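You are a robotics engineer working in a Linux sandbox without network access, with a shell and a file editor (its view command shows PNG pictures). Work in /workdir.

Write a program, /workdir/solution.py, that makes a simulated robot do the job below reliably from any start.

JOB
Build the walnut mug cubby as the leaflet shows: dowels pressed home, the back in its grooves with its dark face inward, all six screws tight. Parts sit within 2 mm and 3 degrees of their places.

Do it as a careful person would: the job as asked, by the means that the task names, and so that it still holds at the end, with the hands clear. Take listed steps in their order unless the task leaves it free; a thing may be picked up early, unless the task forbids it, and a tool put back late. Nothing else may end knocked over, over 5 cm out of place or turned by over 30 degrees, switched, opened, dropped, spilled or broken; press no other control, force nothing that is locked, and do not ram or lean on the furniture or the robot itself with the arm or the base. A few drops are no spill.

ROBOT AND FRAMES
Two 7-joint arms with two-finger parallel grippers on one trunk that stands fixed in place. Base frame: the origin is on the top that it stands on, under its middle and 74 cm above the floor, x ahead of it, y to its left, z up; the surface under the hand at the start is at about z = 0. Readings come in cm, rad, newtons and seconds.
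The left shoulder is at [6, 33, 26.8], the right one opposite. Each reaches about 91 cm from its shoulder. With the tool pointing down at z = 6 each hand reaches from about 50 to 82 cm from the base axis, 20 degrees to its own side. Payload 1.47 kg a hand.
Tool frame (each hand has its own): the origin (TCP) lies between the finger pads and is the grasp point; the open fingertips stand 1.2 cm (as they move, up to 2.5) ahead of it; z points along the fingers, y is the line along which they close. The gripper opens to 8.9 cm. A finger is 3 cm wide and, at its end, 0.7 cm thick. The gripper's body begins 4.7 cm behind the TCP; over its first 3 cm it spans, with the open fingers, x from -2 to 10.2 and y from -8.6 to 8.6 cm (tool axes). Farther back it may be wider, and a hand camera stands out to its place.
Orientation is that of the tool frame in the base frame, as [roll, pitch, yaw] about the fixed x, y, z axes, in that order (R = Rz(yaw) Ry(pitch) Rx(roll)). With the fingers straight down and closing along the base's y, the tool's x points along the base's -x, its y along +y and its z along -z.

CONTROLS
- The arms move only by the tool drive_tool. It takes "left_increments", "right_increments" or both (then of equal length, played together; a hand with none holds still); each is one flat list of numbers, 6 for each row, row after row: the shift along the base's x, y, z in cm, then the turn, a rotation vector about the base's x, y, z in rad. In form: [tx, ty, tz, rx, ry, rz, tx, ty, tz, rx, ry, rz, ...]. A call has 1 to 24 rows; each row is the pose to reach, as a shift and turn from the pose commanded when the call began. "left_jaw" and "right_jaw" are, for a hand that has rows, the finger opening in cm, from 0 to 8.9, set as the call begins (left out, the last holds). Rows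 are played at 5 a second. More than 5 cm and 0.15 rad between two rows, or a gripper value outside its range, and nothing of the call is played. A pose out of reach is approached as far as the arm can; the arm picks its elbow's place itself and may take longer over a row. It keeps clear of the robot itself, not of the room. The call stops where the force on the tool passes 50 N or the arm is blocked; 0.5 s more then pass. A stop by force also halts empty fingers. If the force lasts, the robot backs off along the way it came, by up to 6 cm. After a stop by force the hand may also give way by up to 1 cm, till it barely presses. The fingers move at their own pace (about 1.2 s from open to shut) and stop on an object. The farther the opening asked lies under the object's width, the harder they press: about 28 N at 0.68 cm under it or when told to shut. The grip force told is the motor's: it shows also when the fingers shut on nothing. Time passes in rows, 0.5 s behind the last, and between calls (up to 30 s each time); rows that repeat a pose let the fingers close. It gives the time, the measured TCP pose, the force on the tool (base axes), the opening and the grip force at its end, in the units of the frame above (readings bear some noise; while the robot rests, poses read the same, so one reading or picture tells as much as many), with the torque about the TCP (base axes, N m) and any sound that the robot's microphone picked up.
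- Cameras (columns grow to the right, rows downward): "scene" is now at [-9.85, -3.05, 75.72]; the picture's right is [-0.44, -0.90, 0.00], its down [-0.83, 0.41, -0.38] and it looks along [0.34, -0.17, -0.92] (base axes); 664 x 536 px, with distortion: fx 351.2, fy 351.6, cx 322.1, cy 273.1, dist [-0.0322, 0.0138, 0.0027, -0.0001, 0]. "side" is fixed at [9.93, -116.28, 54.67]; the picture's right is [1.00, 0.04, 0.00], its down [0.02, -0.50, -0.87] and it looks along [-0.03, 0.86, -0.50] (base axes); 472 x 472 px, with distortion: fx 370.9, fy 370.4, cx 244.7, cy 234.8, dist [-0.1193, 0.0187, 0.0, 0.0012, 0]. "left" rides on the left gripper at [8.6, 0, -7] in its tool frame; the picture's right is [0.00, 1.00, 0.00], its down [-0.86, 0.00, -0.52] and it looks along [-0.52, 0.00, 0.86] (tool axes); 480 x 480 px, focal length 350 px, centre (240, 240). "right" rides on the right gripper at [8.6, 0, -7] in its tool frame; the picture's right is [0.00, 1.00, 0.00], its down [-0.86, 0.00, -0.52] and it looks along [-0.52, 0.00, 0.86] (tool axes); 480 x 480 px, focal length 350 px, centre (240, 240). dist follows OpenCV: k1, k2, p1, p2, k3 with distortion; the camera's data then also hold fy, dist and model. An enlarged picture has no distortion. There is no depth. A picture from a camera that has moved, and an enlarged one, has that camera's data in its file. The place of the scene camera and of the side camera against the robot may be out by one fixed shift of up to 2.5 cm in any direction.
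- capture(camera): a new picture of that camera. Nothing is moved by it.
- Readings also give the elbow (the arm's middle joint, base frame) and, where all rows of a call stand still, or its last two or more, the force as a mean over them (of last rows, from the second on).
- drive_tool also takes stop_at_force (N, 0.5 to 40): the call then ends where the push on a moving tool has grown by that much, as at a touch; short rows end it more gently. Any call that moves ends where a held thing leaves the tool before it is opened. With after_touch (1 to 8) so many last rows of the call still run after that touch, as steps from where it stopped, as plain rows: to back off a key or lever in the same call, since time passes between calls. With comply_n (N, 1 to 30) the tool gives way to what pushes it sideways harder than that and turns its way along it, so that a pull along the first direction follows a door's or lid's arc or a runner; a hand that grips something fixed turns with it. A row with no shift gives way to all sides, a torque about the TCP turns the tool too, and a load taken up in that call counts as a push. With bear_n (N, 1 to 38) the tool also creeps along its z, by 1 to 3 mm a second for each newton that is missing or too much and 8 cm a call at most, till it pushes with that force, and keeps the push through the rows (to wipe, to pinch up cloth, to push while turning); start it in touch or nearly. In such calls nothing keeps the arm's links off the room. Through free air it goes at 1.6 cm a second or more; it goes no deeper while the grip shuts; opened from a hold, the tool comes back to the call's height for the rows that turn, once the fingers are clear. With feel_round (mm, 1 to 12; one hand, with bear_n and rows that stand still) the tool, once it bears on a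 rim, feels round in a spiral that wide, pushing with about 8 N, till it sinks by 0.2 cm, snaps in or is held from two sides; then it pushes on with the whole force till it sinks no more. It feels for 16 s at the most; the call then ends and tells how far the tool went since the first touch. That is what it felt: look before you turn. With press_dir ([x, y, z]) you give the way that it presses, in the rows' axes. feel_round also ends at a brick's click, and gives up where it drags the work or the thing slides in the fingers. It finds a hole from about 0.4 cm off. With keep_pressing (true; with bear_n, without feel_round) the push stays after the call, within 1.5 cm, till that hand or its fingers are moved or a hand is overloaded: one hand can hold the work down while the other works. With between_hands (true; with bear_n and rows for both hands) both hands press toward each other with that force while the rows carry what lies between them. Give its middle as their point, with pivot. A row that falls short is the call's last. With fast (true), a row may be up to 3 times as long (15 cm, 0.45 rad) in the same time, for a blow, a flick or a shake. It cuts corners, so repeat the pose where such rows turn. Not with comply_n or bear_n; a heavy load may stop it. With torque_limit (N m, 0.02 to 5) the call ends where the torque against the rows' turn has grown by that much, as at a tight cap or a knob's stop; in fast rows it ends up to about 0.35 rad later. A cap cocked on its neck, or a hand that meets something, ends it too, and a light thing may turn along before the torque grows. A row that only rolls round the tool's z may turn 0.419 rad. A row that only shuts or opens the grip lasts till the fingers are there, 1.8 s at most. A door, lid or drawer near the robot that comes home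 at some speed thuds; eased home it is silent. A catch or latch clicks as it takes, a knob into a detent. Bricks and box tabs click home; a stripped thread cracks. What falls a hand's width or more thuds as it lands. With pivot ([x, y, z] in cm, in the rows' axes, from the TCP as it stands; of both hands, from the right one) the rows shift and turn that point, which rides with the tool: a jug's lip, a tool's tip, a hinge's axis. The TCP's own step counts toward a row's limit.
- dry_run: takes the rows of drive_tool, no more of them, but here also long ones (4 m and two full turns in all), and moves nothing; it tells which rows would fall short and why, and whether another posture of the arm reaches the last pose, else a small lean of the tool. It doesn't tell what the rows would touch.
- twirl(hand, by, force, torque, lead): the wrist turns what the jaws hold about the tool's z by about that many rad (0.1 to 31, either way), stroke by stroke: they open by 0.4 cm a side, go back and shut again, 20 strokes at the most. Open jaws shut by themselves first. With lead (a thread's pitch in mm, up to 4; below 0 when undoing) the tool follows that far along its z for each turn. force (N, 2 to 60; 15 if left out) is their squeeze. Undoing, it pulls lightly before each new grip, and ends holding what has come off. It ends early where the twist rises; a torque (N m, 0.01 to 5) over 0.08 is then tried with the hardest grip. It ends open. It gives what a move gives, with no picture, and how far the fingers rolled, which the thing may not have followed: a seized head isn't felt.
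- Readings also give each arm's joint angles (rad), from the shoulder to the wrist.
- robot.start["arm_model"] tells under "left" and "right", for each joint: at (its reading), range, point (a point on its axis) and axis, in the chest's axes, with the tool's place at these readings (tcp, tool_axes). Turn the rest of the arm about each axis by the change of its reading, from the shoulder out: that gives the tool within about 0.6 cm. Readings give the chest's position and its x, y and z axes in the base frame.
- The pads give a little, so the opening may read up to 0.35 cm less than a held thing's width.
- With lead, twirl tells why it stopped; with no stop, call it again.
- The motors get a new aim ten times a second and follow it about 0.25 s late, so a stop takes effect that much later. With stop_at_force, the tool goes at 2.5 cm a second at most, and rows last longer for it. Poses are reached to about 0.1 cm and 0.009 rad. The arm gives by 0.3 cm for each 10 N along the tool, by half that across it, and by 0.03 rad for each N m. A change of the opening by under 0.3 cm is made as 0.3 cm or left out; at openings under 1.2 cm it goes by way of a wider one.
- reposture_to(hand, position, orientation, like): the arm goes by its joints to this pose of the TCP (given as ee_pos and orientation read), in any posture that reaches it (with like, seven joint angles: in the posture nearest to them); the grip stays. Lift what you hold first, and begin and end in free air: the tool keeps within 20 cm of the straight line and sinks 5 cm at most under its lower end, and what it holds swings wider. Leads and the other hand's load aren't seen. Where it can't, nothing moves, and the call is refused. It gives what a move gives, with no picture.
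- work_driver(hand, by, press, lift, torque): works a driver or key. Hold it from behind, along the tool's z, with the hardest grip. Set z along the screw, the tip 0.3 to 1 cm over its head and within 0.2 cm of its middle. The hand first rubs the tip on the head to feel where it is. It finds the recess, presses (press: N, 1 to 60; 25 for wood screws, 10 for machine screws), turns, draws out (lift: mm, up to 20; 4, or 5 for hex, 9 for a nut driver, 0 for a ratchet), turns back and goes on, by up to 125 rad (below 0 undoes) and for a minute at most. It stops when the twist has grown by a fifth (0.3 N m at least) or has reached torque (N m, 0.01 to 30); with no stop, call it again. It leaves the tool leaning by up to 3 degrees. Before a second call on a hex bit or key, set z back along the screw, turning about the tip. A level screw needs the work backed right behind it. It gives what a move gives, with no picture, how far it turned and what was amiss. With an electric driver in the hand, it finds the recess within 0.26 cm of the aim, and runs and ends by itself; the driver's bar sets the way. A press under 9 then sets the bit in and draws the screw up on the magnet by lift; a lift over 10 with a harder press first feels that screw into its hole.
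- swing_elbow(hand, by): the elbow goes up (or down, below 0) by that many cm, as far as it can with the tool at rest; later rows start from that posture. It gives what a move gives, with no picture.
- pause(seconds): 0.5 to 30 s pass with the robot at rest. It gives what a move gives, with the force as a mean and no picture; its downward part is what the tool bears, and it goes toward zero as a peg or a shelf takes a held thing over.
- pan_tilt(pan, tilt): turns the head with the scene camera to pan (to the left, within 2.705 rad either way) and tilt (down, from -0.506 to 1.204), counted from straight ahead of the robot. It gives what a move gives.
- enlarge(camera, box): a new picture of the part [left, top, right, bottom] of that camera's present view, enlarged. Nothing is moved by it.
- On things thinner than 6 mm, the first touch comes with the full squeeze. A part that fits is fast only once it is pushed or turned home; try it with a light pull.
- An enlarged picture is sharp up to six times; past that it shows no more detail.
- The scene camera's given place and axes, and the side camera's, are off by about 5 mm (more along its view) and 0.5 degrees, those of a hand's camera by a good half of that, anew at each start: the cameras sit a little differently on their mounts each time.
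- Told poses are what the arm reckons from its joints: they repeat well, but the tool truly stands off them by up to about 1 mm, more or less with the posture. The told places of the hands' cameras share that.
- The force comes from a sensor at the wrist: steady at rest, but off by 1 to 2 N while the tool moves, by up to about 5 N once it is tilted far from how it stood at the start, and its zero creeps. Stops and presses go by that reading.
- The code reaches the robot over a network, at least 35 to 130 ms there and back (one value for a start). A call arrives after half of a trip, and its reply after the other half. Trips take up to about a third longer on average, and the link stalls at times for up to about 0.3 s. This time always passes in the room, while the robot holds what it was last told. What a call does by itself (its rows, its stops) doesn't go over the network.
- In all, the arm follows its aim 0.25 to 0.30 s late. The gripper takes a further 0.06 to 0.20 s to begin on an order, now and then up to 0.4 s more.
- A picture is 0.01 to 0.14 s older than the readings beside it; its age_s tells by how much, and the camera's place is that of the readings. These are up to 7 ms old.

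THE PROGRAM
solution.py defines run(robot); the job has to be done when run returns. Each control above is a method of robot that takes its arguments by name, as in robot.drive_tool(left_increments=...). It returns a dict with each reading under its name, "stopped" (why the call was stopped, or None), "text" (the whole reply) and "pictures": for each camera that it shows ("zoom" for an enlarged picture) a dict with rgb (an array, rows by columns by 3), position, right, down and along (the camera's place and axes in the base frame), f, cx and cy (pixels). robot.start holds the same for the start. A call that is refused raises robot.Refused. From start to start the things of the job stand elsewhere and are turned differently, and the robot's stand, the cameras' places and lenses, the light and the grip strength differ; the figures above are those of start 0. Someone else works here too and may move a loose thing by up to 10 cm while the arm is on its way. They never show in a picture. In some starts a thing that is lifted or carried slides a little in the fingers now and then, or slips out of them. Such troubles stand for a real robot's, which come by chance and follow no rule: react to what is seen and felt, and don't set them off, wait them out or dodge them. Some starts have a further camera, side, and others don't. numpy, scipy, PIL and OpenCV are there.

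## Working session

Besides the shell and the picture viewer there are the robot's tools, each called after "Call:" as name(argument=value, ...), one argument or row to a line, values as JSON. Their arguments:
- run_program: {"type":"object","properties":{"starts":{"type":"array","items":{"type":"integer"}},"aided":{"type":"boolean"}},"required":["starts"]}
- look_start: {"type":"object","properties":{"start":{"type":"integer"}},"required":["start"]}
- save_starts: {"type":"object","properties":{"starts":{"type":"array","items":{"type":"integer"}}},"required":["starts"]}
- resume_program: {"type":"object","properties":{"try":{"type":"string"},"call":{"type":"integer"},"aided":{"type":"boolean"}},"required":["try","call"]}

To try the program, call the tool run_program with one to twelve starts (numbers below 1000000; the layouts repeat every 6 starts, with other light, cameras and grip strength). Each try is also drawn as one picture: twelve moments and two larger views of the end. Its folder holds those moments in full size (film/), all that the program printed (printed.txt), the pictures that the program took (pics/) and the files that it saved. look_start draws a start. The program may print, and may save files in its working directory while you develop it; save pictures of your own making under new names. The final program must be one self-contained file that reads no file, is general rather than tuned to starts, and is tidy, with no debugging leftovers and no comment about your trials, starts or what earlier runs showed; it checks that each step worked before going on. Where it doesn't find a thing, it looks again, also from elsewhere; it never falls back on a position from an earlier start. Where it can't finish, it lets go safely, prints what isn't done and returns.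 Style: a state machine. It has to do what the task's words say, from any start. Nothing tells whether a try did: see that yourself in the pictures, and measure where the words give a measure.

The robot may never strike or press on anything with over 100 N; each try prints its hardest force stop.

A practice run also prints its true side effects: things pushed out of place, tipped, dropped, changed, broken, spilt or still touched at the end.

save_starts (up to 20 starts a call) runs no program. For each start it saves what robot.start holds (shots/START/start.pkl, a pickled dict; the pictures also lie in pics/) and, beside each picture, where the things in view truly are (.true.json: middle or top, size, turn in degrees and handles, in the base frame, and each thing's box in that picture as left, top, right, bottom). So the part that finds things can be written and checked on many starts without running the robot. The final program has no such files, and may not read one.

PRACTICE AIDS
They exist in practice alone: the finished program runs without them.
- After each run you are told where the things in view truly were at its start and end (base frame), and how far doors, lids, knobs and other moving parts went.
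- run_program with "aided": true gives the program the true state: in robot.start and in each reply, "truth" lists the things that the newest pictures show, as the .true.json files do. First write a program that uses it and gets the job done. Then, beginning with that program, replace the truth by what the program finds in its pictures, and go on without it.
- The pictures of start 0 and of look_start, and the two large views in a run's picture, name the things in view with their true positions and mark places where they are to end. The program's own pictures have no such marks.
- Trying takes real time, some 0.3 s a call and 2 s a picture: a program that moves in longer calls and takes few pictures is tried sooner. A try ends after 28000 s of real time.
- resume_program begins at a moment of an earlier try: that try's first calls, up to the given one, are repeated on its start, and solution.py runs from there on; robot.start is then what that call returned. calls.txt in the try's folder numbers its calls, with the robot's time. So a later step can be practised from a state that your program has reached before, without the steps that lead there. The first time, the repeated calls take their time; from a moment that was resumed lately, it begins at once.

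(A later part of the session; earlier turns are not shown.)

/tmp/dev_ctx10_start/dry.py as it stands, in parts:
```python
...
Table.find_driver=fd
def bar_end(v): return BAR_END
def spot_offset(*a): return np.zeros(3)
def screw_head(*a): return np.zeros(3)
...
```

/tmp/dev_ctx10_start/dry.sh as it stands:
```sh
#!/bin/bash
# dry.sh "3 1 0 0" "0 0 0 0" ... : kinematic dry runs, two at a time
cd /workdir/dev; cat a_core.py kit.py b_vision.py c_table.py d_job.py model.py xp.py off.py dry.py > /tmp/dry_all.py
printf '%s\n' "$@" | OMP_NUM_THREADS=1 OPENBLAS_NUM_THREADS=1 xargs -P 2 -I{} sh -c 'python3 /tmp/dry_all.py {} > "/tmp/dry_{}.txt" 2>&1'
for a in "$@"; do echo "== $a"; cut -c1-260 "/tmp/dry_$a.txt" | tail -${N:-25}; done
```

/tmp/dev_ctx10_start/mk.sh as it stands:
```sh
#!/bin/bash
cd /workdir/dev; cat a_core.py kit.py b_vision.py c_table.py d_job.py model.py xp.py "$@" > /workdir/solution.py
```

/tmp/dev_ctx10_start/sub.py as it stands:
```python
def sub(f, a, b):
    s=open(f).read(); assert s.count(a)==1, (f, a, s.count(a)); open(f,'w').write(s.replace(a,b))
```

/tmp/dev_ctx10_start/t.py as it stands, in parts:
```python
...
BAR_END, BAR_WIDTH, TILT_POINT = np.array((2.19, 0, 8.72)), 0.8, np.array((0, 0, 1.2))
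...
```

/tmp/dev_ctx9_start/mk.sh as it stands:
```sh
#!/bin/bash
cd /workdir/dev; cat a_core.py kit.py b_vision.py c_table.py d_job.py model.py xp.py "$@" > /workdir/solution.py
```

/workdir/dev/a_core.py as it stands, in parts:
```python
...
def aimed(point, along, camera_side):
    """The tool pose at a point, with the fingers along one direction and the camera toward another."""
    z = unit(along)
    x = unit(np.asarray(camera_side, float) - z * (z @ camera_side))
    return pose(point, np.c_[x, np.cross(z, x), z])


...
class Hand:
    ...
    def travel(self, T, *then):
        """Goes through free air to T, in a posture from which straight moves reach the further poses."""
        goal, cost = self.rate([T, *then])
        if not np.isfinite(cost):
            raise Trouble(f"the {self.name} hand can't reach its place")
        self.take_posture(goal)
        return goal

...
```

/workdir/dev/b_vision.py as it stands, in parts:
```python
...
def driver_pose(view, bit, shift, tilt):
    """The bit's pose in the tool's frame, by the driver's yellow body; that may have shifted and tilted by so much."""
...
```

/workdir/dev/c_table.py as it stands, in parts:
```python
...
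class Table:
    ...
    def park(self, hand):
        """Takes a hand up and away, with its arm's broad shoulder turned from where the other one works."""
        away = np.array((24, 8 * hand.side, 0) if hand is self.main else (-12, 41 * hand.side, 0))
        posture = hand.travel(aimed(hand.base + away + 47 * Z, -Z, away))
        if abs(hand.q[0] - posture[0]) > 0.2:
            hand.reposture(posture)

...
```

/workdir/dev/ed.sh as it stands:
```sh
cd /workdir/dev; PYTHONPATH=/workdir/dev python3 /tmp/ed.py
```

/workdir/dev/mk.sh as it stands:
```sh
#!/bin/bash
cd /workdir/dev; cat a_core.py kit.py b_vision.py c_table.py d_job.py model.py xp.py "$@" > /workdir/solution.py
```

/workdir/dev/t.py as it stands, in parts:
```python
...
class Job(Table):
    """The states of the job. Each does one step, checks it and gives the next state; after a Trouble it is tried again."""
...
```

```bash
cd /workdir/dev; sed -n 301,600p a_core.py
```

```text
    # planning

    def clearance(self, Q, touching=False):
        """The least gap to anything for each posture; with touching, the fingers and the load don't count."""
        arm = self.arm
        points, radii = self.outline(Q)
        body = len(arm.ball_radii) + len(hand_balls(0))
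        if touching:
            keep = np.r_[np.ones(len(arm.ball_radii), bool), hand_balls(0)[:, 2] < -7]
            points, radii = points[:, :body][:, keep], radii[:body][keep]
        moving, moving_radii = points[:, arm.column:], radii[arm.column:]
        slack = 2.7 * (np.arange(arm.column, len(radii)) < arm.root)  # the shoulder keeps to its way exactly
        gap = (moving[..., 2] - moving_radii).min(1)
        for T, half in self.cell.obstacles():
            gap = np.minimum(gap, (box_distance(moving, T, half) - moving_radii + slack).min(1))
        other, other_radii = self.other.outline(self.other.q)
        if touching:
            other, other_radii = other[:, :body], other_radii[:body]
        gap = np.minimum(gap, ball_gap(moving, moving_radii, other, other_radii))
        root = slice(0, arm.root)
        gap = np.minimum(gap, ball_gap(points[:, arm.outer:], radii[arm.outer:], points[:, root], radii[root]) + 1)
        if len(radii) > body:
            fore = slice(arm.root, arm.outer + 2)
            gap = np.minimum(gap, ball_gap(points[:, body:], radii[body:], points[:, fore], radii[fore]))
        return gap

    def strain(self, Q):
        """For each posture, how hard the load's weight turns it between the pads, against what they hold safely."""
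        if not self.held:
            return np.zeros(len(Q))
        (T, half), down = self.held, -(self.arm.links(Q)[0][:, -1] @ self.arm.tool[:3, :3])[:, 2]
        return np.abs(np.cross(T[:3, 3], down)[:, 1]) * np.prod(half) / min(half) / 400

    def rate(self, poses):
        """The best posture for the first pose from which straight moves reach the others, and its cost."""
        arm = self.arm
        Q = arm.postures(poses[0])
        if not len(Q):
            return None, np.inf
        cost = 2.5 * np.abs(Q[:, 2]) + 0.1 * np.abs(Q - self.q).sum(1) + 2 * np.maximum(np.abs(Q[:, 1]) - 1.2, 0)
        gap, room, now = self.clearance(Q), arm.room(Q), Q
        cost[gap < 0.2] = np.inf
        for A, B in zip(poses, poses[1:]):
            for T in between(A, B, 4.0, 0.2):
                now, good = arm.solve(T, now, 6)
                near = self.clearance(now, touching=True)
                cost[~good | (near < -0.3)] = np.inf
                gap, room = np.minimum(gap, near + 1), np.minimum(room, arm.room(now))
        cost += 0.5 * np.maximum(2.5 - gap, 0) + 8 * np.maximum(0.25 - room, 0)
        best = int(np.argmin(cost))
        return Q[best], cost[best]

    def choose(self, options, good_enough=0.9):
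        """The index of the best of some pose sequences; earlier ones are preferred."""
        costs = []
        for poses in options:
            costs.append(self.rate(poses)[1] + 0.1 * len(costs))
            if costs[-1] < good_enough:
                break
        if not np.isfinite(min(costs)):
            raise Trouble(f"the {self.name} hand can't reach its place")
        return int(np.argmin(costs))

    def path(self, goal, margins):
        """Postures from the present one to the goal with free straight ways between them."""
        start, arm = self.q, self.arm
        ends = np.array([start, goal])
        end_gaps, most_strain = self.clearance(ends), max(1, *self.strain(ends) + 0.15)

        def free(a, b, margin):
            Q = np.linspace(a, b, int(np.abs(b - a).max() / 0.04) + 2)
            if self.strain(Q).max() > most_strain:
                return False
            from_ends = np.abs(Q[:, None] - ends).max(2)
            need = np.minimum(margin, (end_gaps - 0.15 + 6 * np.maximum(from_ends - 0.05, 0)).min(1))
            return all((self.clearance(Q[k::3]) >= need[k::3]).all() for k in range(min(3, len(Q))))

        def raised(q, height):
            T = arm.forward(q)
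            if T[2, 3] > height - 2:
                return []
            Q, good = arm.solve(shifted(T, (height - T[2, 3]) * Z), [q], 25)
            return [Q[0]] if good[0] and Q[0, 5] > 0.2 else []

        for margin in margins:
            for height in (0, 16, 28, 38, 50):
                way = [start, *raised(start, height), *raised(goal, height), goal]
                if all(free(a, b, margin) for a, b in zip(way, way[1:])):
                    if len(way) > 2 and free(way[0], way[2], margin):
                        del way[1]
                    return way
        return self.wander(start, goal, lambda a, b: free(a, b, 2.5))

    def wander(self, start, goal, free):
        """Grows a tree of postures from either end until they meet, and shortens the way through them."""
        trees = [[(start, None)], [(goal, None)]]
        for k in range(700):
            spread = (0.3 + k / 400) * np.array([1, .7, .1, 1, .6, .6, .8])
            sample = start + self.rng.random() * (goal - start) + self.rng.normal(size=7) * spread
            sample, tips = np.clip(sample, self.arm.low + 0.1, self.arm.high - 0.1), []
            sample[5] = max(sample[5], 0.4)
            for tree in trees:
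                node = min(tree, key=lambda n: np.linalg.norm(n[0] - sample))
                reach = np.linalg.norm(sample - node[0])
                if free(node[0], sample):
                    tree.append((sample, node))
                    tips.append(tree[-1])
                elif reach > 0.35 and free(node[0], part := node[0] + (sample - node[0]) * 0.35 / reach):
                    tree.append((part, node))
            if len(tips) == 2:
                break
        else:
            raise Trouble(f"the {self.name} hand finds no free way")
        halves = [[], []]
        for half, node in zip(halves, tips):
            while node is not None:
                half.append(node[0])
                node = node[1]
        way = halves[0][::-1] + halves[1][1:]
        for _ in range(40):
            i = self.rng.integers(1, len(way) - 1)
            middle = way[i] + self.rng.uniform(0.2, 0.6) * ((way[i - 1] + way[i + 1]) / 2 - way[i])
            if len(way) > 3 and free(way[i - 1], way[i + 1]):
                del way[i]
            elif free(way[i - 1], middle) and free(middle, way[i + 1]):
                way[i] = middle
        return way

    # moving

    def travel(self, T, *then):
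        """Goes through free air to T, in a posture from which straight moves reach the further poses."""
        goal, cost = self.rate([T, *then])
        if not np.isfinite(cost):
            raise Trouble(f"the {self.name} hand can't reach its place")
        self.take_posture(goal)
        return goal

    def take_posture(self, goal):
        for margins in ((4.0, 2.5), (4.0, 2.5), (7.0, 5.0, 2.5), (9.0, 6.0, 2.5)):
            way = self.path(np.array(goal), margins)
            if all(self.sweep(q) for q in way[1:]):
                return
        raise Trouble(f"the {self.name} hand doesn't get to its place")

    def sweep(self, goal):
        """Leads the tool along the way on which all joints turn evenly to this posture.

        The arm lets its elbow drift as it goes, so the elbow is set right wherever that comes to much."""
        pace, swing = (3.0, 0.11) if len(self.load) else (4.5, 0.14)
        poses = [self.arm.forward(q) for q in np.linspace(self.q, goal, 31)]
        steps = np.array([difference(A, B) for A, B in zip(poses, poses[1:])])
        effort = np.maximum(np.linalg.norm(steps[:, :3], axis=1) / pace, np.linalg.norm(steps[:, 3:], axis=1) / swing)
        effort = np.r_[0, np.cumsum(effort + 1e-6)]
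        marks = np.interp(np.linspace(0, effort[-1], int(1.05 * effort[-1]) + 2)[1:], effort, np.linspace(0, 1, 31))
        rows, drifted = [], self.q
        for k, q in enumerate(self.q + np.outer(marks, goal - self.q), 1):
            rows.append(self.arm.forward(q))
            drifted = self.arm.solve(rows[-1], [drifted], 3)[0][0]
            if k == len(marks) or self.stray(drifted, q) > 1:
                stopped = self.follow(rows, 4.9, 0.149)
                if stopped and "force" in stopped:
                    raise Trouble(f"the {self.name} hand met something on its way")
                if not stopped and self.stray(self.q, q) > (1 if k == len(marks) else 0.7):
                    self.reposture(q)
                if stopped or self.stray(self.q, q) > 1.3:
                    return False
                rows, drifted = [], self.q
        return True

    def stray(self, q, planned):
        """How far a posture is from the planned one with the same pose of the tool, against what does no harm."""
        (here, there), (gap, planned_gap) = self.outline([q, planned])[0], self.clearance([q, planned])
        return max(np.linalg.norm(here - there, axis=1).max() / 8, np.abs(q - planned)[3:].max() / 0.6,
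                   (planned_gap - gap) / max(planned_gap - 1.5, 1.5))

    def reposture(self, q):
        T = self.arm.forward(q)
        try:
            self.cell.call("reposture_to", hand=self.name, position=floats(T[:3, 3]), orientation=to_angles(T),
                           like=floats(q))
            self.aim = self.T
        except self.cell.robot.Refused:
            pass

    def drive(self, poses, **options):
        """One call of drive_tool through these poses; gives the reason why it fell short, or None."""
        options[f"{self.name}_increments"] = floats([difference(self.aim, T) for T in poses])
        stopped = self.cell.call("drive_tool", **options)["stopped"]
        off, free = difference(self.T, poses[-1]), "bear_n" not in options and np.linalg.norm(self.force) < 15
        if not stopped and free and (np.linalg.norm(off[:3]) > 1.5 or np.linalg.norm(off[3:]) > 0.1):
            stopped = "out of reach"
        self.aim = self.T if stopped or "bear_n" in options else poses[-1]
        return stopped

    def follow(self, poses, pace=3.0, swing=0.1, **options):
        """Goes straight from pose to pose, at most `pace` cm and `swing` rad a row."""
        rows = [T for A, B in zip([self.aim, *poses], poses) for T in between(A, B, pace, swing)]
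        for batch in np.array_split(rows, (len(rows) + 23) // 24):
            stopped = self.drive(batch, **options)
            if stopped:
                return stopped
        return None

    def line(self, T, pace=3.0, swing=0.1):
        """Goes straight to T through free air and makes up for what it falls short."""
        stopped = self.follow([T], pace, swing)
        for _ in range(2):
            off = difference(self.T, T)
            if stopped or (np.linalg.norm(off[:3]) < 0.13 and np.linalg.norm(off[3:]) < 0.012):
                break
            self.aim = self.T
            stopped = self.follow([T], pace, swing)
        if stopped:
            raise Trouble(f"the {self.name} hand was stopped: {stopped}")

    def touch(self, T, force, pace=0.5):
        """Goes straight toward T; tells whether something stopped it before."""
        return bool(self.follow([T], pace, 0.03, stop_at_force=force))

    def wiggle(self, T, sway):
        """Goes slowly to T while swaying to and fro."""
        step = difference(self.aim, T)
        self.drive([shifted(moved(self.aim, step * k / 24), np.sin(k * np.pi / 3) * sway) for k in range(1, 25)])

    def bear(self, force, direction, seconds=2.0, **options):
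        return self.drive([self.aim] * min(24, int(5 * seconds)), bear_n=force, press_dir=floats(direction), **options)

    def weigh(self):
        """The upward force on the tool at rest."""
        self.cell.call("pause", seconds=1.0)
        return self.force[2]

    def jaw(self, opening):
        self.drive([self.aim], **{f"{self.name}_jaw": float(opening)})

    def grasp(self, width):
        """Shuts the fingers; tells whether they hold something of this width."""
        self.jaw(0)
        return max(width - 0.36, 0.4 * width) < self.opening < width + 0.2

    def release(self, opening):
        self.carry()
        self.jaw(opening)

    def rise(self, by, pace=3.0):
        self.line(shifted(self.aim, by * Z), pace)

    def look(self, points=None, border=1.5):
        """A picture of this hand's camera; with points, of the part that holds them, enlarged."""
        self.cell.call("pause", seconds=0.5)
        if points is not None:
            in_camera = apply(inverse(self.T @ MOUNT), np.reshape(points, (-1, 3)))
            depth = np.maximum(in_camera[:, 2:], 1)
            pixels, reach = FRAME / 2 + FOCAL * in_camera[:, :2] / depth, FOCAL * border / depth
            low, high = np.clip([(pixels - reach).min(0), (pixels + reach).max(0)], 0, FRAME)
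            size = max((high - low).max(), FRAME / 6)
            if size < 0.8 * FRAME:
                corner = np.clip((low + high - size) / 2, 0, FRAME - size)
                box = [int(v) for v in (*corner, *(corner + size))]
                return self.view(self.cell.call("enlarge", camera=self.name, box=box)["pictures"]["zoom"])
        return self.view(self.cell.call("capture", camera=self.name)["pictures"][self.name])

    def view(self, picture):
        return View(picture, self.camera_error, self.table_colour, self.opening)

    def tool_in(self, view):
        """This hand's pose when a picture was just taken; its own camera tells that most exactly."""
        return view.tool if np.linalg.norm((view.tool - self.T)[:3, 3]) < 1 else self.T


class Cell:
    """The robot with both hands, and the boxes that they must keep clear of."""

    def __init__(self, robot):
        self.robot, self.reply = robot, robot.start
        self.arm_model = robot.start["arm_model"]
        self.boxes = {"mast": MAST, "wall": WALL}
        self.hands = [Hand(self, "left"), Hand(self, "right")]

    def call(self, name, **arguments):
        reply = getattr(self.robot, name)(**arguments)
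        if "left_ee_pos" in reply:
            self.reply = reply
        for hand in self.hands:
            if hand.held and hand.opening < 0.8 * min(hand.held[1]):
                hand.carry()
                hand.aim = hand.T
                raise Lost(f"what the {hand.name} hand held has slipped out")
        return reply

    def obstacles(self):
        return [(T, np.array(half)) for boxes in self.boxes.values() for T, half in boxes]
```

```bash
cd /workdir/dev; cat b_vision.py; cat xp.py; cat brief.sh
```

```text
# ---------------------------------------------------------------- seeing

class View:
    """A picture of a hand's camera, with the camera's pose and the tool's. Colours count from the table's."""

    def __init__(self, picture, camera_error, table_colour, opening):
        axes = nearest_rotation(np.c_[picture["right"], picture["down"], picture["along"]])
        self.picture, self.told = picture, pose(picture["position"], axes)
        self.T, self.tool = self.told @ camera_error, self.told @ inverse(MOUNT)
        self.f, self.centre = picture["f"], np.array([picture["cx"], picture["cy"]], float)
        self.rgb = cv2.GaussianBlur(np.asarray(picture["rgb"], np.float32), (0, 0), 0.8)
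        self.size = np.array(self.rgb.shape[1::-1])
        colour = self.rgb / table_colour * np.mean(table_colour) + 12
        self.grey = colour.mean(2)
        self.red, self.yellow = np.moveaxis(np.log(colour[..., :2] / colour[..., 1:]), 2, 0)
        self.unwooden, self.unyellow = np.moveaxis(np.diff(colour) * (2.5, 1), 2, 0)
        reach = TIP - 1.3 * (opening / WIDE_OPEN) ** 2
        self.fingers = [(self.tool @ pose((0, s * (opening / 2 + 0.8), reach - 4)), (1.8, 0.95, 4.2)) for s in (-1, 1)]

    def pixels(self, in_camera):
        return self.centre + self.f * in_camera[..., :2] / np.maximum(in_camera[..., 2:], 0.1)

    def project(self, points):
        return self.pixels(apply(inverse(self.T), points))

    def inside(self, pixels, border=3):
        return ((pixels > border) & (pixels < self.size - 1 - border)).all(-1)

    def at_height(self, pixels, z):
        rays = np.concatenate([(pixels - self.centre) / self.f, np.ones(np.shape(pixels)[:-1] + (1,))], -1)
        rays = rays @ self.T[:3, :3].T
        return self.T[:3, 3] + rays * ((z - self.T[2, 3]) / np.minimum(rays[..., 2], -1e-3))[..., None]

    def meets(self, points, boxes):
        """How far before each point, in cm, the line of sight through it first meets one of the boxes."""
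        before = np.full(len(points), -np.inf)
        for T, half in boxes:
            eye = apply(inverse(T), self.T[:3, 3])
            ray = apply(inverse(T), points) - eye + 1e-9
            a, b = (np.negative(half) - eye) / ray, (np.array(half) - eye) / ray
            enter, leave = np.minimum(a, b).max(-1), np.maximum(a, b).min(-1)
            hit = (enter < leave) & (leave > 0)
            before = np.maximum(before, np.where(hit, (1 - enter) * np.linalg.norm(ray, axis=-1), -np.inf))
        return before

    def sees(self, points, boxes=()):
        """Which points lie in the picture and are hidden neither by the fingers nor by these boxes."""
        return self.inside(self.project(points)) & (self.meets(points, [*self.fingers, *boxes]) < 0.25)


def table_colour(views):
    """The commonest colour in the middle of the table."""
    points = np.mgrid[0:60, -36:36, 0:1].reshape(3, -1).T.astype(float)
    colours = np.concatenate([view.rgb[tuple(view.project(points[view.sees(points)]).astype(int).T[::-1])]
                              for view in views])
    colours = np.log(colours + 1)
    middle = np.median(colours, 0)
    for spread in (0.3, 0.15, 0.08):
        off = colours - middle
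        middle = colours[np.abs(off - 0.7 * off.mean(1, keepdims=True)).max(1) < spread].mean(0)
    return np.exp(middle)


def corners(T, half):
    return apply(T, np.mgrid[-1:2:2, -1:2:2, -1:2:2].reshape(3, -1).T * half)


def is_wood(view):
    return view.red > 0.1


def is_pale_wood(view):
    return (view.red > 0.08) & (view.yellow > 0.08) & (view.grey > 0.4 * np.percentile(view.grey, 70))


def is_yellow(view):
    return view.yellow > 0.65


def is_not_table(view):
    tint = np.hypot(cv2.blur(view.red, (5, 5)), cv2.blur(view.yellow, (5, 5)))
    return ndimage.binary_closing(tint > 0.035, np.ones((3, 3)), 4, border_value=1)


# For each thing: its colour, the bounds of x and y, the turns and the spacing to try, and the least score to accept.
SEARCH = {"rack": (is_wood, (10, -90), (50, 90), range(-36, 37, 12), 5.0, 0.65),
          "cubby": (is_wood, (10, -70), (50, 70), (-30, 0, 30), 4.0, 0.7),
          "driver": (is_yellow, (0, -95), (60, 95), (0,), 2.5, 0.35),
          "block": (is_wood, (0, -95), (60, 95), range(-60, 91, 30), 2.5, 0.55),
          "stand": (is_pale_wood, (-3, -95), (50, 95), range(-60, 91, 30), 2.5, 0.6),
          "leaflet": (is_not_table, (38, -60), (72, 60), (-20, 0, 20), 6.0, 0.3)}


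class Silhouettes:
    """Finds where on the table a thing stands by laying its shape over the patches of its colour."""

    SHRINK = 3

    def __init__(self, views, colour, solids, hiders=()):
        self.views, self.solids = views, [np.array(solid, float) for solid in solids]
        self.middle = np.concatenate(self.solids).mean(0)
        self.masks = [cv2.resize(colour(view).astype(np.float32), tuple(view.size // self.SHRINK),
                                 interpolation=cv2.INTER_AREA) for view in views]
        self.clear = [1 - self.draw(view, [corners(*box) for box in (*view.fingers, *hiders)]) for view in views]

    def draw(self, view, solids):
        canvas = np.zeros(view.size[::-1] // self.SHRINK, np.uint8)
        for solid in solids:
            outline = cv2.convexHull(np.clip((view.project(solid) / self.SHRINK - 0.5) * 8, -3e4, 3e4).astype(np.int32))
            cv2.fillConvexPoly(canvas, outline, 1, shift=3)
        return canvas

    def score(self, place):
        """The share of the colour inside the shape, less its share in a band around it."""
        T, sums = flat(*place), np.zeros(4)
        solids = [apply(T, solid) for solid in self.solids]
        for view, mask, clear in zip(self.views, self.masks, self.clear):
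            if view.inside(view.project(apply(T, self.middle)), -0.25 * view.size[0]):
                shape = self.draw(view, solids)
                band = (cv2.dilate(shape, np.ones((7, 7))) - shape) & clear
                shape &= clear
                sums += [cv2.mean(mask, shape)[0] * shape.sum(), shape.sum(), cv2.mean(mask, band)[0] * band.sum(), band.sum()]
        return sums[0] / (sums[1] + 15) - (sums[2] + 10) / (sums[3] + 20)

    def find(self, low, high, yaws, spacing):
        """The best pose with x and y between these bounds, and its score."""
        grid = np.mgrid[low[0]:high[0]:spacing, low[1]:high[1]:spacing, 0:1].reshape(3, -1).T
        probes = grid + (0, 0, self.middle[2])
        hits, misses = np.zeros((2, len(grid)))
        for view, mask in zip(self.views, self.masks):
            seen = view.sees(probes)
            on = sample(cv2.dilate(mask, np.ones((3, 3))), view.project(probes) / self.SHRINK) > 0.5
            hits, misses = hits + (seen & on), misses + (seen & ~on)
        places = [(x, y, yaw) for x, y, _ in grid[hits > 2 * misses] for yaw in yaws]
        if not places:
            return None, 0.0
        best = [self.climb(np.array(place), spacing / 2) for place in sorted(places, key=self.score)[-3:]]
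        score, place = max(best, key=lambda found: found[0])
        return flat(*place), score

    def climb(self, place, step):
        score, size = self.score(place), np.linalg.norm(np.ptp(np.concatenate(self.solids), axis=0)[:2]) / 2
        while step > 0.15:
            tries = place + step * np.mgrid[-1:2, -1:2, -1:2].reshape(3, -1).T * (1, 1, 1 / size)
            scores = [self.score(p) for p in tries]
            if max(scores) > score:
                score, place = max(scores), tries[int(np.argmax(scores))]
            else:
                step /= 2
        return score, place


def sample(image, pixels):
    return ndimage.map_coordinates(image, [pixels[..., 1] - 0.5, pixels[..., 0] - 0.5], order=1, mode="nearest")


RING = 16


def box_outline(T, half, eye, rounding, spacing=0.4):
    """Rows (point, direction, way out) along the rounded edges of a box that bound it as seen from the eye."""
    facing, core = apply(inverse(T), eye), np.array(half) - rounding
    rows = [np.zeros((0, 3, 3))]
    for axis in range(3):
        a, b = (axis + 1) % 3, (axis + 2) % 3
        reach = max(core[axis] - 0.18, 0)
        for sa, sb in ((1, 1), (1, -1), (-1, 1), (-1, -1)):
            first, second = sa * facing[a] > core[a], sb * facing[b] > core[b]
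            if first != second:
                edge = np.zeros((max(int(2 * reach / spacing) + 1, 8 * (reach > 0)), 3, 3))
                edge[:, 0, axis], edge[:, 1, axis] = np.linspace(-reach, reach, len(edge)), 1
                edge[:, 0, a], edge[:, 0, b] = sa * core[a], sb * core[b]
                out = unit(np.cross(edge[0, 1], edge[0, 0] - facing))
                edge[:, 2] = out * np.sign(sa * out[a] + sb * out[b])
                edge[:, 0] += rounding * edge[:, 2]
                rows.append(edge)
    rows = np.concatenate(rows) @ T[:3, :3].T
    rows[:, 0] += T[:3, 3]
    return rows


def ring_outline(centres, radius):
    """The same for level circles."""
    angles = np.linspace(0, 2 * np.pi, RING, endpoint=False)
    out = np.c_[np.cos(angles), np.sin(angles), 0 * angles]
    rows = [np.stack([c + radius * out, np.cross(Z, out), out], 1) for c in np.reshape(centres, (-1, 3))]
    return np.concatenate([np.zeros((0, 3, 3)), *rows])


class Sighting:
    """The edges of one rigid thing in one view: the outline of its boxes, or else its round spots.

    `place` gives the thing's pose from the numbers that are sought. The image is lower inside the edges."""

    def __init__(self, view, place, boxes=(), hiders=(), rings=None, image=None, camera=None, rounding=0.12):
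        self.view, self.place, self.boxes, self.hiders, self.rings = view, place, boxes, hiders, rings
        self.image = image if image is not None else view.unwooden if rings is None else view.grey
        self.camera = camera or (lambda numbers: view.T)
        self.rounding = rounding

    def in_camera(self, numbers, points):
        return apply(inverse(self.camera(numbers)) @ self.place(numbers), points)

    def visible(self, T):
        """The edge rows that are in sight; of an outline, those that have no other box right beside them."""
        view, solids = self.view, [*self.hiders, *((T @ B, half) for B, half in self.boxes)]
        if self.rings is not None:
            seen = view.sees(apply(T, self.rings[:, 0]), solids)
            return self.rings[np.repeat(seen.reshape(-1, RING).all(1), RING)]
        eye = apply(inverse(T), view.T[:3, 3])
        rows = np.concatenate([box_outline(B, half, eye, self.rounding) for B, half in self.boxes])
        free = [np.isinf(view.meets(apply(T, rows[:, 0] + (gap + 0.42 * self.rounding) * rows[:, 2]), solids))
                for gap in (0.03, 0.25)]
        return rows[view.sees(apply(T, rows[:, 0]), self.hiders) & free[0] & free[1]]

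    def search(self, numbers, reach):
        """Looks for each edge point within `reach` cm across the edge."""
        view, rows = self.view, self.visible(self.place(numbers))
        reach = reach if self.rings is None else min(reach, 0.5)
        points = self.in_camera(numbers, rows[:, 0])
        pixels = view.pixels(points)
        along, out = (view.pixels(self.in_camera(numbers, rows[:, 0] + 0.05 * rows[:, k])) - pixels for k in (1, 2))
        along /= np.linalg.norm(along, axis=1, keepdims=True) + 1e-9
        normal = along[:, ::-1] * (1, -1)
        normal *= np.sign((normal * out).sum(1))[:, None]
        scale = points[:, 2] / view.f
        span = int(np.clip(reach / np.median(scale), 2, 70)) + 2 if len(rows) else 2
        offsets = np.arange(-span, span + 1)
        grid = pixels[:, None] + offsets[:, None] * normal[:, None]
        profile = np.mean([sample(self.image, grid + s * along[:, None]) for s in (-1.5, 0, 1.5)], 0)
        rise = ndimage.gaussian_filter1d(profile, 0.8, axis=1, order=1, mode="nearest") * view.inside(grid, 1)
        peaks = (rise[:, 1:-1] >= rise[:, :-2]) & (rise[:, 1:-1] > rise[:, 2:])
        best = 1 + np.argmax(peaks * rise[:, 1:-1] * (1 - 0.4 * np.abs(offsets[1:-1]) / span), 1)
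        before, top, after = (rise[np.arange(len(rows)), best + k] for k in (-1, 0, 1))
        found = (top > 2) & (top >= np.maximum(before, after)) & (top > before + after - top)
        offset = offsets[best] + 0.5 * (before - after) / np.minimum(before - 2 * top + after, -1e-9)
        if self.rings is not None and len(rows):
            swell = np.median((offset * scale).reshape(-1, 2, RING // 2).mean(1), 1)
            offset -= np.repeat(np.clip(swell, -0.08, 0.08), RING) / scale
        self.expected, self.points = len(rows), rows[found, 0]
        self.normal, self.scale = normal[found], scale[found]
        self.target = (pixels + offset[:, None] * normal)[found]
        inner, outer = (sample(view.red, self.target + k * self.normal) for k in (-2, 0.5))
        shaded = (outer > 0.5 * inner) & (self.rings is None)  # more wood lies beyond: a narrow face in the shade
        self.trust = np.where(shaded & (shaded.sum() < 0.6 * len(shaded)), 0.15, 1)

    def misfit(self, numbers):
        """How far, in cm, each edge point that was found lies from the model; the last number is the blur's share."""
        pixels = self.view.pixels(self.in_camera(numbers, self.points))
        blur = numbers[-1] * (self.rings is None)
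        return (((pixels - self.target) * self.normal).sum(1) - blur) * self.scale

    def support(self, numbers, tolerance=0.05):
        close = np.abs(self.misfit(numbers)) < np.maximum(tolerance, 0.8 * self.scale)
        return close.sum() / max(self.expected, 1)


class Fit:
    """The numbers that lay the models of some sightings best onto their pictures."""

    def __init__(self, sightings, spread, reach):
        spread = np.r_[spread, 0.3]
        numbers = np.zeros(len(spread))
        for reach in [*np.geomspace(reach, 0.15, int(np.log(reach / 0.15) / 0.5) + 2), 0.15]:
            for sighting in sightings:
                sighting.search(numbers, reach)
            for _ in range(4):
                misfit = self.misfit(sightings, numbers)
                noise = np.maximum(reach / 5, 0.5 * np.concatenate([s.scale for s in sightings]))
                weight = 0.5 * np.concatenate([s.trust for s in sightings]) / (noise * (1 + (misfit / noise) ** 2) ** 0.7)
                J = np.stack([self.misfit(sightings, numbers + 1e-3 * d) - misfit for d in np.diag(spread)], 1) * 1e3
                J *= weight[:, None]
                information = J.T @ J + np.eye(len(spread))
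                numbers = numbers - spread * np.linalg.solve(information, J.T @ (weight * misfit) + numbers / spread)
        self.sightings, self.solution, self.numbers = sightings, numbers, numbers[:-1]
        self.doubt = (np.sqrt(np.diag(np.linalg.inv(information))) * spread)[:-1]
        self.supports = [s.support(numbers) for s in sightings]
        self.support = np.average(self.supports, weights=[s.expected + 1e-9 for s in sightings])

    def share(self, tolerance):
        """The share of the edge points in sight that lie within this distance of the model."""
        for sighting in self.sightings:
            sighting.search(self.solution, 2 * tolerance)
        close = sum(s.support(self.solution, tolerance) * s.expected for s in self.sightings)
        return close / max(sum(s.expected for s in self.sightings), 20)

    @staticmethod
    def misfit(sightings, numbers):
        return np.concatenate([s.misfit(numbers) for s in sightings])


def dowel_slide(view, T):
    """How much lower than the pose T says the end of a held dowel is seen."""
    slide = np.arange(-0.8, 1.6, 0.02)
    end = np.outer(slide + DOWEL / 2 + 0.12, -Z)
    yellow = np.mean([sample(view.yellow, view.project(apply(T, end + y * Y))) for y in (-0.1, 0, 0.1)], 0)
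    fall = -ndimage.gaussian_filter1d(yellow, 4, order=1, mode="nearest") / 0.02
    log("dowel slide", slide[np.argmax(fall)], fall.max())
    return slide[np.argmax(fall)] if fall.max() > 0.35 else 0.0


def driver_pose(view, bit, shift, tilt):
    """The bit's pose in the tool's frame, by the driver's yellow body; that may have shifted and tilted by so much."""
    def placed(start, n):
        return turned(shifted(start, n[:3]), (*n[3:5], 0), TILT_POINT)

    for slide, lean in [(slide, lean) for lean in (0, 0.08, -0.08) for slide in (0, 1.2, -1, 2.4)]:
        start = placed(bit, (0, 0, slide, 0, lean))
        body = Sighting(view, lambda n: view.tool @ placed(start, n), [DRIVER_BODY], image=view.unyellow, rounding=0.7)
        fit = Fit([body], (shift, shift, 0.5, tilt / 2, tilt), 0.6)
        log("body", slide, lean, fit.numbers, fit.support, body.expected)
        if fit.support > 0.85 and body.expected > 8:
            return placed(start, fit.numbers)
    raise Trouble("the driver isn't seen in the hand")


def screw_hangs(view, bit):
    """Whether a steel shank, bluer than what lies beside it, is seen under the bit."""
    line = np.outer(np.linspace(1.2, 2.9, 12), Z)
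    across = np.array([sample(view.yellow, view.project(apply(view.tool @ bit, line + y * Y)))
                       for y in (-0.6, -0.12, 0, 0.12, 0.6)])
    log("shank", np.median(across[[0, 4]].min(0) - across[1:4].min(0)))
    return np.median(across[[0, 4]].min(0) - across[1:4].min(0)) > 0.05


def spot_offset(view, point, radius, image):
    """How far from a point a round spot is seen, which is lower in the image than what is around it; or None."""
    rim = Sighting(view, lambda n: pose((*n[:2], 0)), rings=ring_outline(point, radius), image=image)
    fit = Fit([rim], (0.2, 0.2), 0.5)
    log("spot", fit.numbers, fit.support, rim.expected)
    return np.r_[fit.numbers, 0] if fit.support > 0.6 else None


def screw_head(view, point):
    return spot_offset(view, point, HEAD_RADIUS, 100 * view.red)


def head_height(view, hole):
    """How far over the mouth of a hole a screw's head is seen; or None."""
    offsets = {height: screw_head(view, hole + height * Z) for height in np.arange(8) * 0.3}
    seen = [height for height, off in offsets.items() if off is not None]
    return min(seen, key=lambda height: np.linalg.norm(offsets[height]), default=None)

import pickle, time, os, traceback
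from PIL import Image
np.set_printoptions(precision=3, suppress=True, linewidth=200)
CALLS = [0]; LOG = []; JOB = [None]
class Rob:
    def __init__(s, r): s.r = r; s.start = dict(r.start); s.start.setdefault('arm_model', MODEL); s.Refused = r.Refused
    def __getattr__(s, n):
        def f(**k):
            try: r = getattr(s.r, n)(**k)
            except s.r.Refused as e:
                log('REFUSED', n, e); raise
            CALLS[0] += 1
            if r.get('sound') or r.get('heard'): log('SOUND', r.get('sound'), r.get('heard'))
            if r.get('stopped') and 'changed by as' not in r['stopped']: log('STOP', n, r['stopped'][:200], r['left_wrist_force'], r['right_wrist_force'])
            return r
        return f
def fmt(v):
    if isinstance(v, np.ndarray) and v.shape == (4, 4):
        if abs(v[2, 2] - 1) < 1e-9: return '(%.2f %.2f %.2f | %.2f)' % (*v[:3, 3], np.degrees(yaw_of(v)))
        return '(%.2f %.2f %.2f | %.2f %.2f %.2f)' % (*v[:3, 3], *np.degrees(turn_vector(v[:3, :3])))
    if isinstance(v, (float, np.floating)): return '%.3g' % v
    if isinstance(v, (list, tuple)) and v and isinstance(v[0], (float, np.floating)): return str(np.array(v))
    return str(v)
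def log(*a):
    line = '[%d %.0f] ' % (CALLS[0], JOB[0].cell.reply.get('clock', 0) if JOB[0] else 0) + ' '.join(fmt(v) for v in a)
    with open('log.txt', 'a') as f: f.write(line + '\n')
def say(h, tag=''):
    r = h.cell.reply; n = h.name
    log(tag, 'p', h.T[:3, 3], 'F', r[n + '_wrist_force'], 'M', r[n + '_ft_torque'], 'open', r[n + '_opening'], r[n + '_grasp_force'], {k: str(v)[:300 if k != 'stopped' else 70] for k, v in r.items() if not k.startswith(('left', 'right', 'chest', 'head', 'text', 'truth', 'pictures', 'stopped in', 'stops so', 'clock')) and v})
def shot(c, cam, name, at=None, size=None):
    r = c.call('capture', camera=cam); p = r['pictures'][cam]
    if at is not None:
        v = np.array(at) - p['position']; d = v @ p['along']
        u, w = p['cx'] + p['f'] * (v @ p['right']) / d, p['cy'] + p['f'] * (v @ p['down']) / d; s = size * p['f'] / d / 2
        H, W = p['rgb'].shape[:2]; s = min(s, min(H, W) / 2 - 1); u = np.clip(u, s, W - s); w = np.clip(w, s, H - s)
        r = c.call('enlarge', camera=cam, box=[int(u - s), int(w - s), int(u + s), int(w + s)]); p = r['pictures']['zoom']
    Image.fromarray(p['rgb']).save(name + '.png')
    return r
def tr(r, name, near=None, d=3):
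    for t in r.get('truth', []):
        if name in t['name'] and (near is None or np.linalg.norm(np.array(t['centre']) - near) < d): log('   truth', t['name'], t['centre'], t.get('yaw'), t.get('tilt'), t.get('foot_top_z'))
_look = Hand.look
def _lk(s, *a, **k):
    v = _look(s, *a, **k); os.makedirs('v', exist_ok=True); v.call = CALLS[0]
    pickle.dump(((v.picture, s.camera_error, s.table_colour, s.opening), freeze(JOB[0])), open('v/%04d.pkl' % CALLS[0], 'wb')); return v
Hand.look = _lk
_sweep = Hand.sweep
def _sw(s, goal):
    r = _sweep(s, goal)
    if not r: log('sweep', s.name, r, 'want', goal.round(2), 'got', s.q.round(2), s.cell.reply.get('stopped'))
    return r
Hand.sweep = _sw
def freeze(j):
    d = {k: v for k, v in j.__dict__.items() if k not in ('cell', 'main', 'far', 'survey', 'pending')}
    return pickle.dumps(dict(job=d, main=j.main.name, boxes=j.cell.boxes, calls=CALLS[0], reply={k: v for k, v in j.cell.reply.items() if k != 'pictures'},
        hands=[{k: v for k, v in h.__dict__.items() if k not in ('cell', 'arm')} for h in j.cell.hands]))
def thaw(j, blob):
    d = pickle.loads(blob); d['job'].pop('again', 0); j.__dict__.update(d['job']); j.cell.boxes = d['boxes']; j.cell.boxes['wall'] = WALL; CALLS[0] = d['calls']
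    for h, v in zip(j.cell.hands, d['hands']): h.__dict__.update(v)
    j.main, j.far = j.cell.hands if d['main'] == 'left' else j.cell.hands[::-1]
    return d
def keep(j, name):
    log('KEEP', name); open('state_%s.pkl' % name, 'wb').write(freeze(j))
RESUME = [None]
_init = Job.__init__
def _ini(s, robot):
    JOB[0] = None; _init(s, Rob(robot)); JOB[0] = s
    if RESUME[0]:
        blob = open('/workdir/runs/' + RESUME[0][0], 'rb').read(); thaw(s, blob); s.visits.clear(); s.survey = getattr(s, RESUME[0][1])
Job.__init__ = _ini
_enter = Job.enter
T0 = time.time()
def _en(s, state):
    log('STATE', state.__name__, s.part, s.hole, 'real %d' % (time.time() - T0))
    os.makedirs('s', exist_ok=True); open('s/%04d_%s.pkl' % (CALLS[0], state.__name__), 'wb').write(freeze(s))
    return _enter(s, state)
Job.enter = _en
#!/bin/bash
# brief.sh [run] : the notable lines of a try
cd /workdir/runs; d=$(ls -d ${1:-[0-9]}*|tail -1); echo $d
grep -E 'TROUBLE|REFUSED|STOP|SOUND|sweep|felt|search' $d/log.txt | grep -vE '^\[2[0-9] [0-9]*\] search|STOP work_driver' | cut -c1-${2:-200} | head -40
grep STATE $d/log.txt | tail -1; tail -4 $d/printed.txt | cut -c1-300
```

```bash
cd /workdir/dev; cat > /tmp/ed.py <<'EOF'
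from sub import sub
sub('c_table.py', '''        away = np.array((24, 8 * hand.side, 0) if hand is self.main else (-12, 41 * hand.side, 0))
        posture = hand.travel(aimed(hand.base + away + 47 * Z, -Z, away))
''', '''        away = np.array((24, 8 * hand.side, 47) if hand is self.main else (-14, 52 * hand.side, 40))
        posture = hand.travel(aimed(hand.base + away, -Z, away))
''')
sub('dry.py', 'def bar_end(v): return BAR_END\n', '''def driver_pose(v,bit,*a): return bit
def head_height(*a): return 0
Job.sticks=lambda s,h: True
''')
EOF
./ed.sh; time ./dry.sh "2 0 0 0" "0 0 0 0"
```

```text
== 2 0 0 0
cubby (28.50 24.00 0.00 | 4.00)
   pick (1.5, 7.5) [ 1.29 -0.2   0.24  2.2   0.05  1.14 -0.21] [1.8 1.8 1.8]
   pick (1.5, -4.5) [ 0.7   0.19  0.76  1.82 -0.14  1.19 -0.2 ] [2.1 2.9 6.4]
   pick (1.5, -7.5) [ 0.72  0.31  0.77  1.7  -0.23  1.23 -0.96] [2.2 5.3 5.3]
   pick (-1.5, 7.5) [ 1.2  -0.15  0.38  2.14  0.06  1.14 -0.16] [-0.1 -0.1 -0.1]
   pick (-1.5, -4.5) [ 1.17  0.2   0.32  1.76 -0.07  1.19 -0.99] [2.5 4.8 4.9]
   pick (-1.5, -7.5) [ 1.43  0.28  0.    1.64 -0.    1.22  2.08] [4.2 3.2 3. ]
The cubby is built.
layout 2 calls 667 rows 3566 repostures 82 cpu 102 {'fetch_screw': (np.float64(0.2), 'left')}
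== 0 0 0 0
cubby (27.00 -25.00 0.00 | -5.50)
   pick (1.5, 7.5) [-1.03 -0.63 -0.32  2.52 -0.2   1.23  0.06] [5.1 5.1 5.1]
   pick (1.5, -4.5) [-0.78 -0.31 -0.74  2.22 -0.23  1.16 -0.12] [6.2 6.2 6.2]
   pick (1.5, -7.5) [-0.88 -0.18 -0.71  2.14 -0.13  1.14 -0.24] [5.7 5.7 5.7]
   pick (-1.5, 7.5) [-1.17 -0.69 -0.28  2.57 -0.18  1.25 -0.03] [4.6 4.6 4.6]
   pick (-1.5, -4.5) [-1.17 -0.3  -0.46  2.27 -0.14  1.15 -0.26] [4.6 4.6 4.6]
   pick (-1.5, -7.5) [-1.4  -0.18 -0.28  2.18 -0.06  1.13  0.42] [4.1 4.1 4.1]
The cubby is built.
layout 0 calls 702 rows 3809 repostures 93 cpu 109 {}
real	1m50.254s
user	3m25.904s
sys	0m4.194s
```

```bash
cd /workdir/dev; ./mk.sh; python3 -c "import ast;ast.parse(open('/workdir/solution.py').read())"
```

```text
(no output)
```

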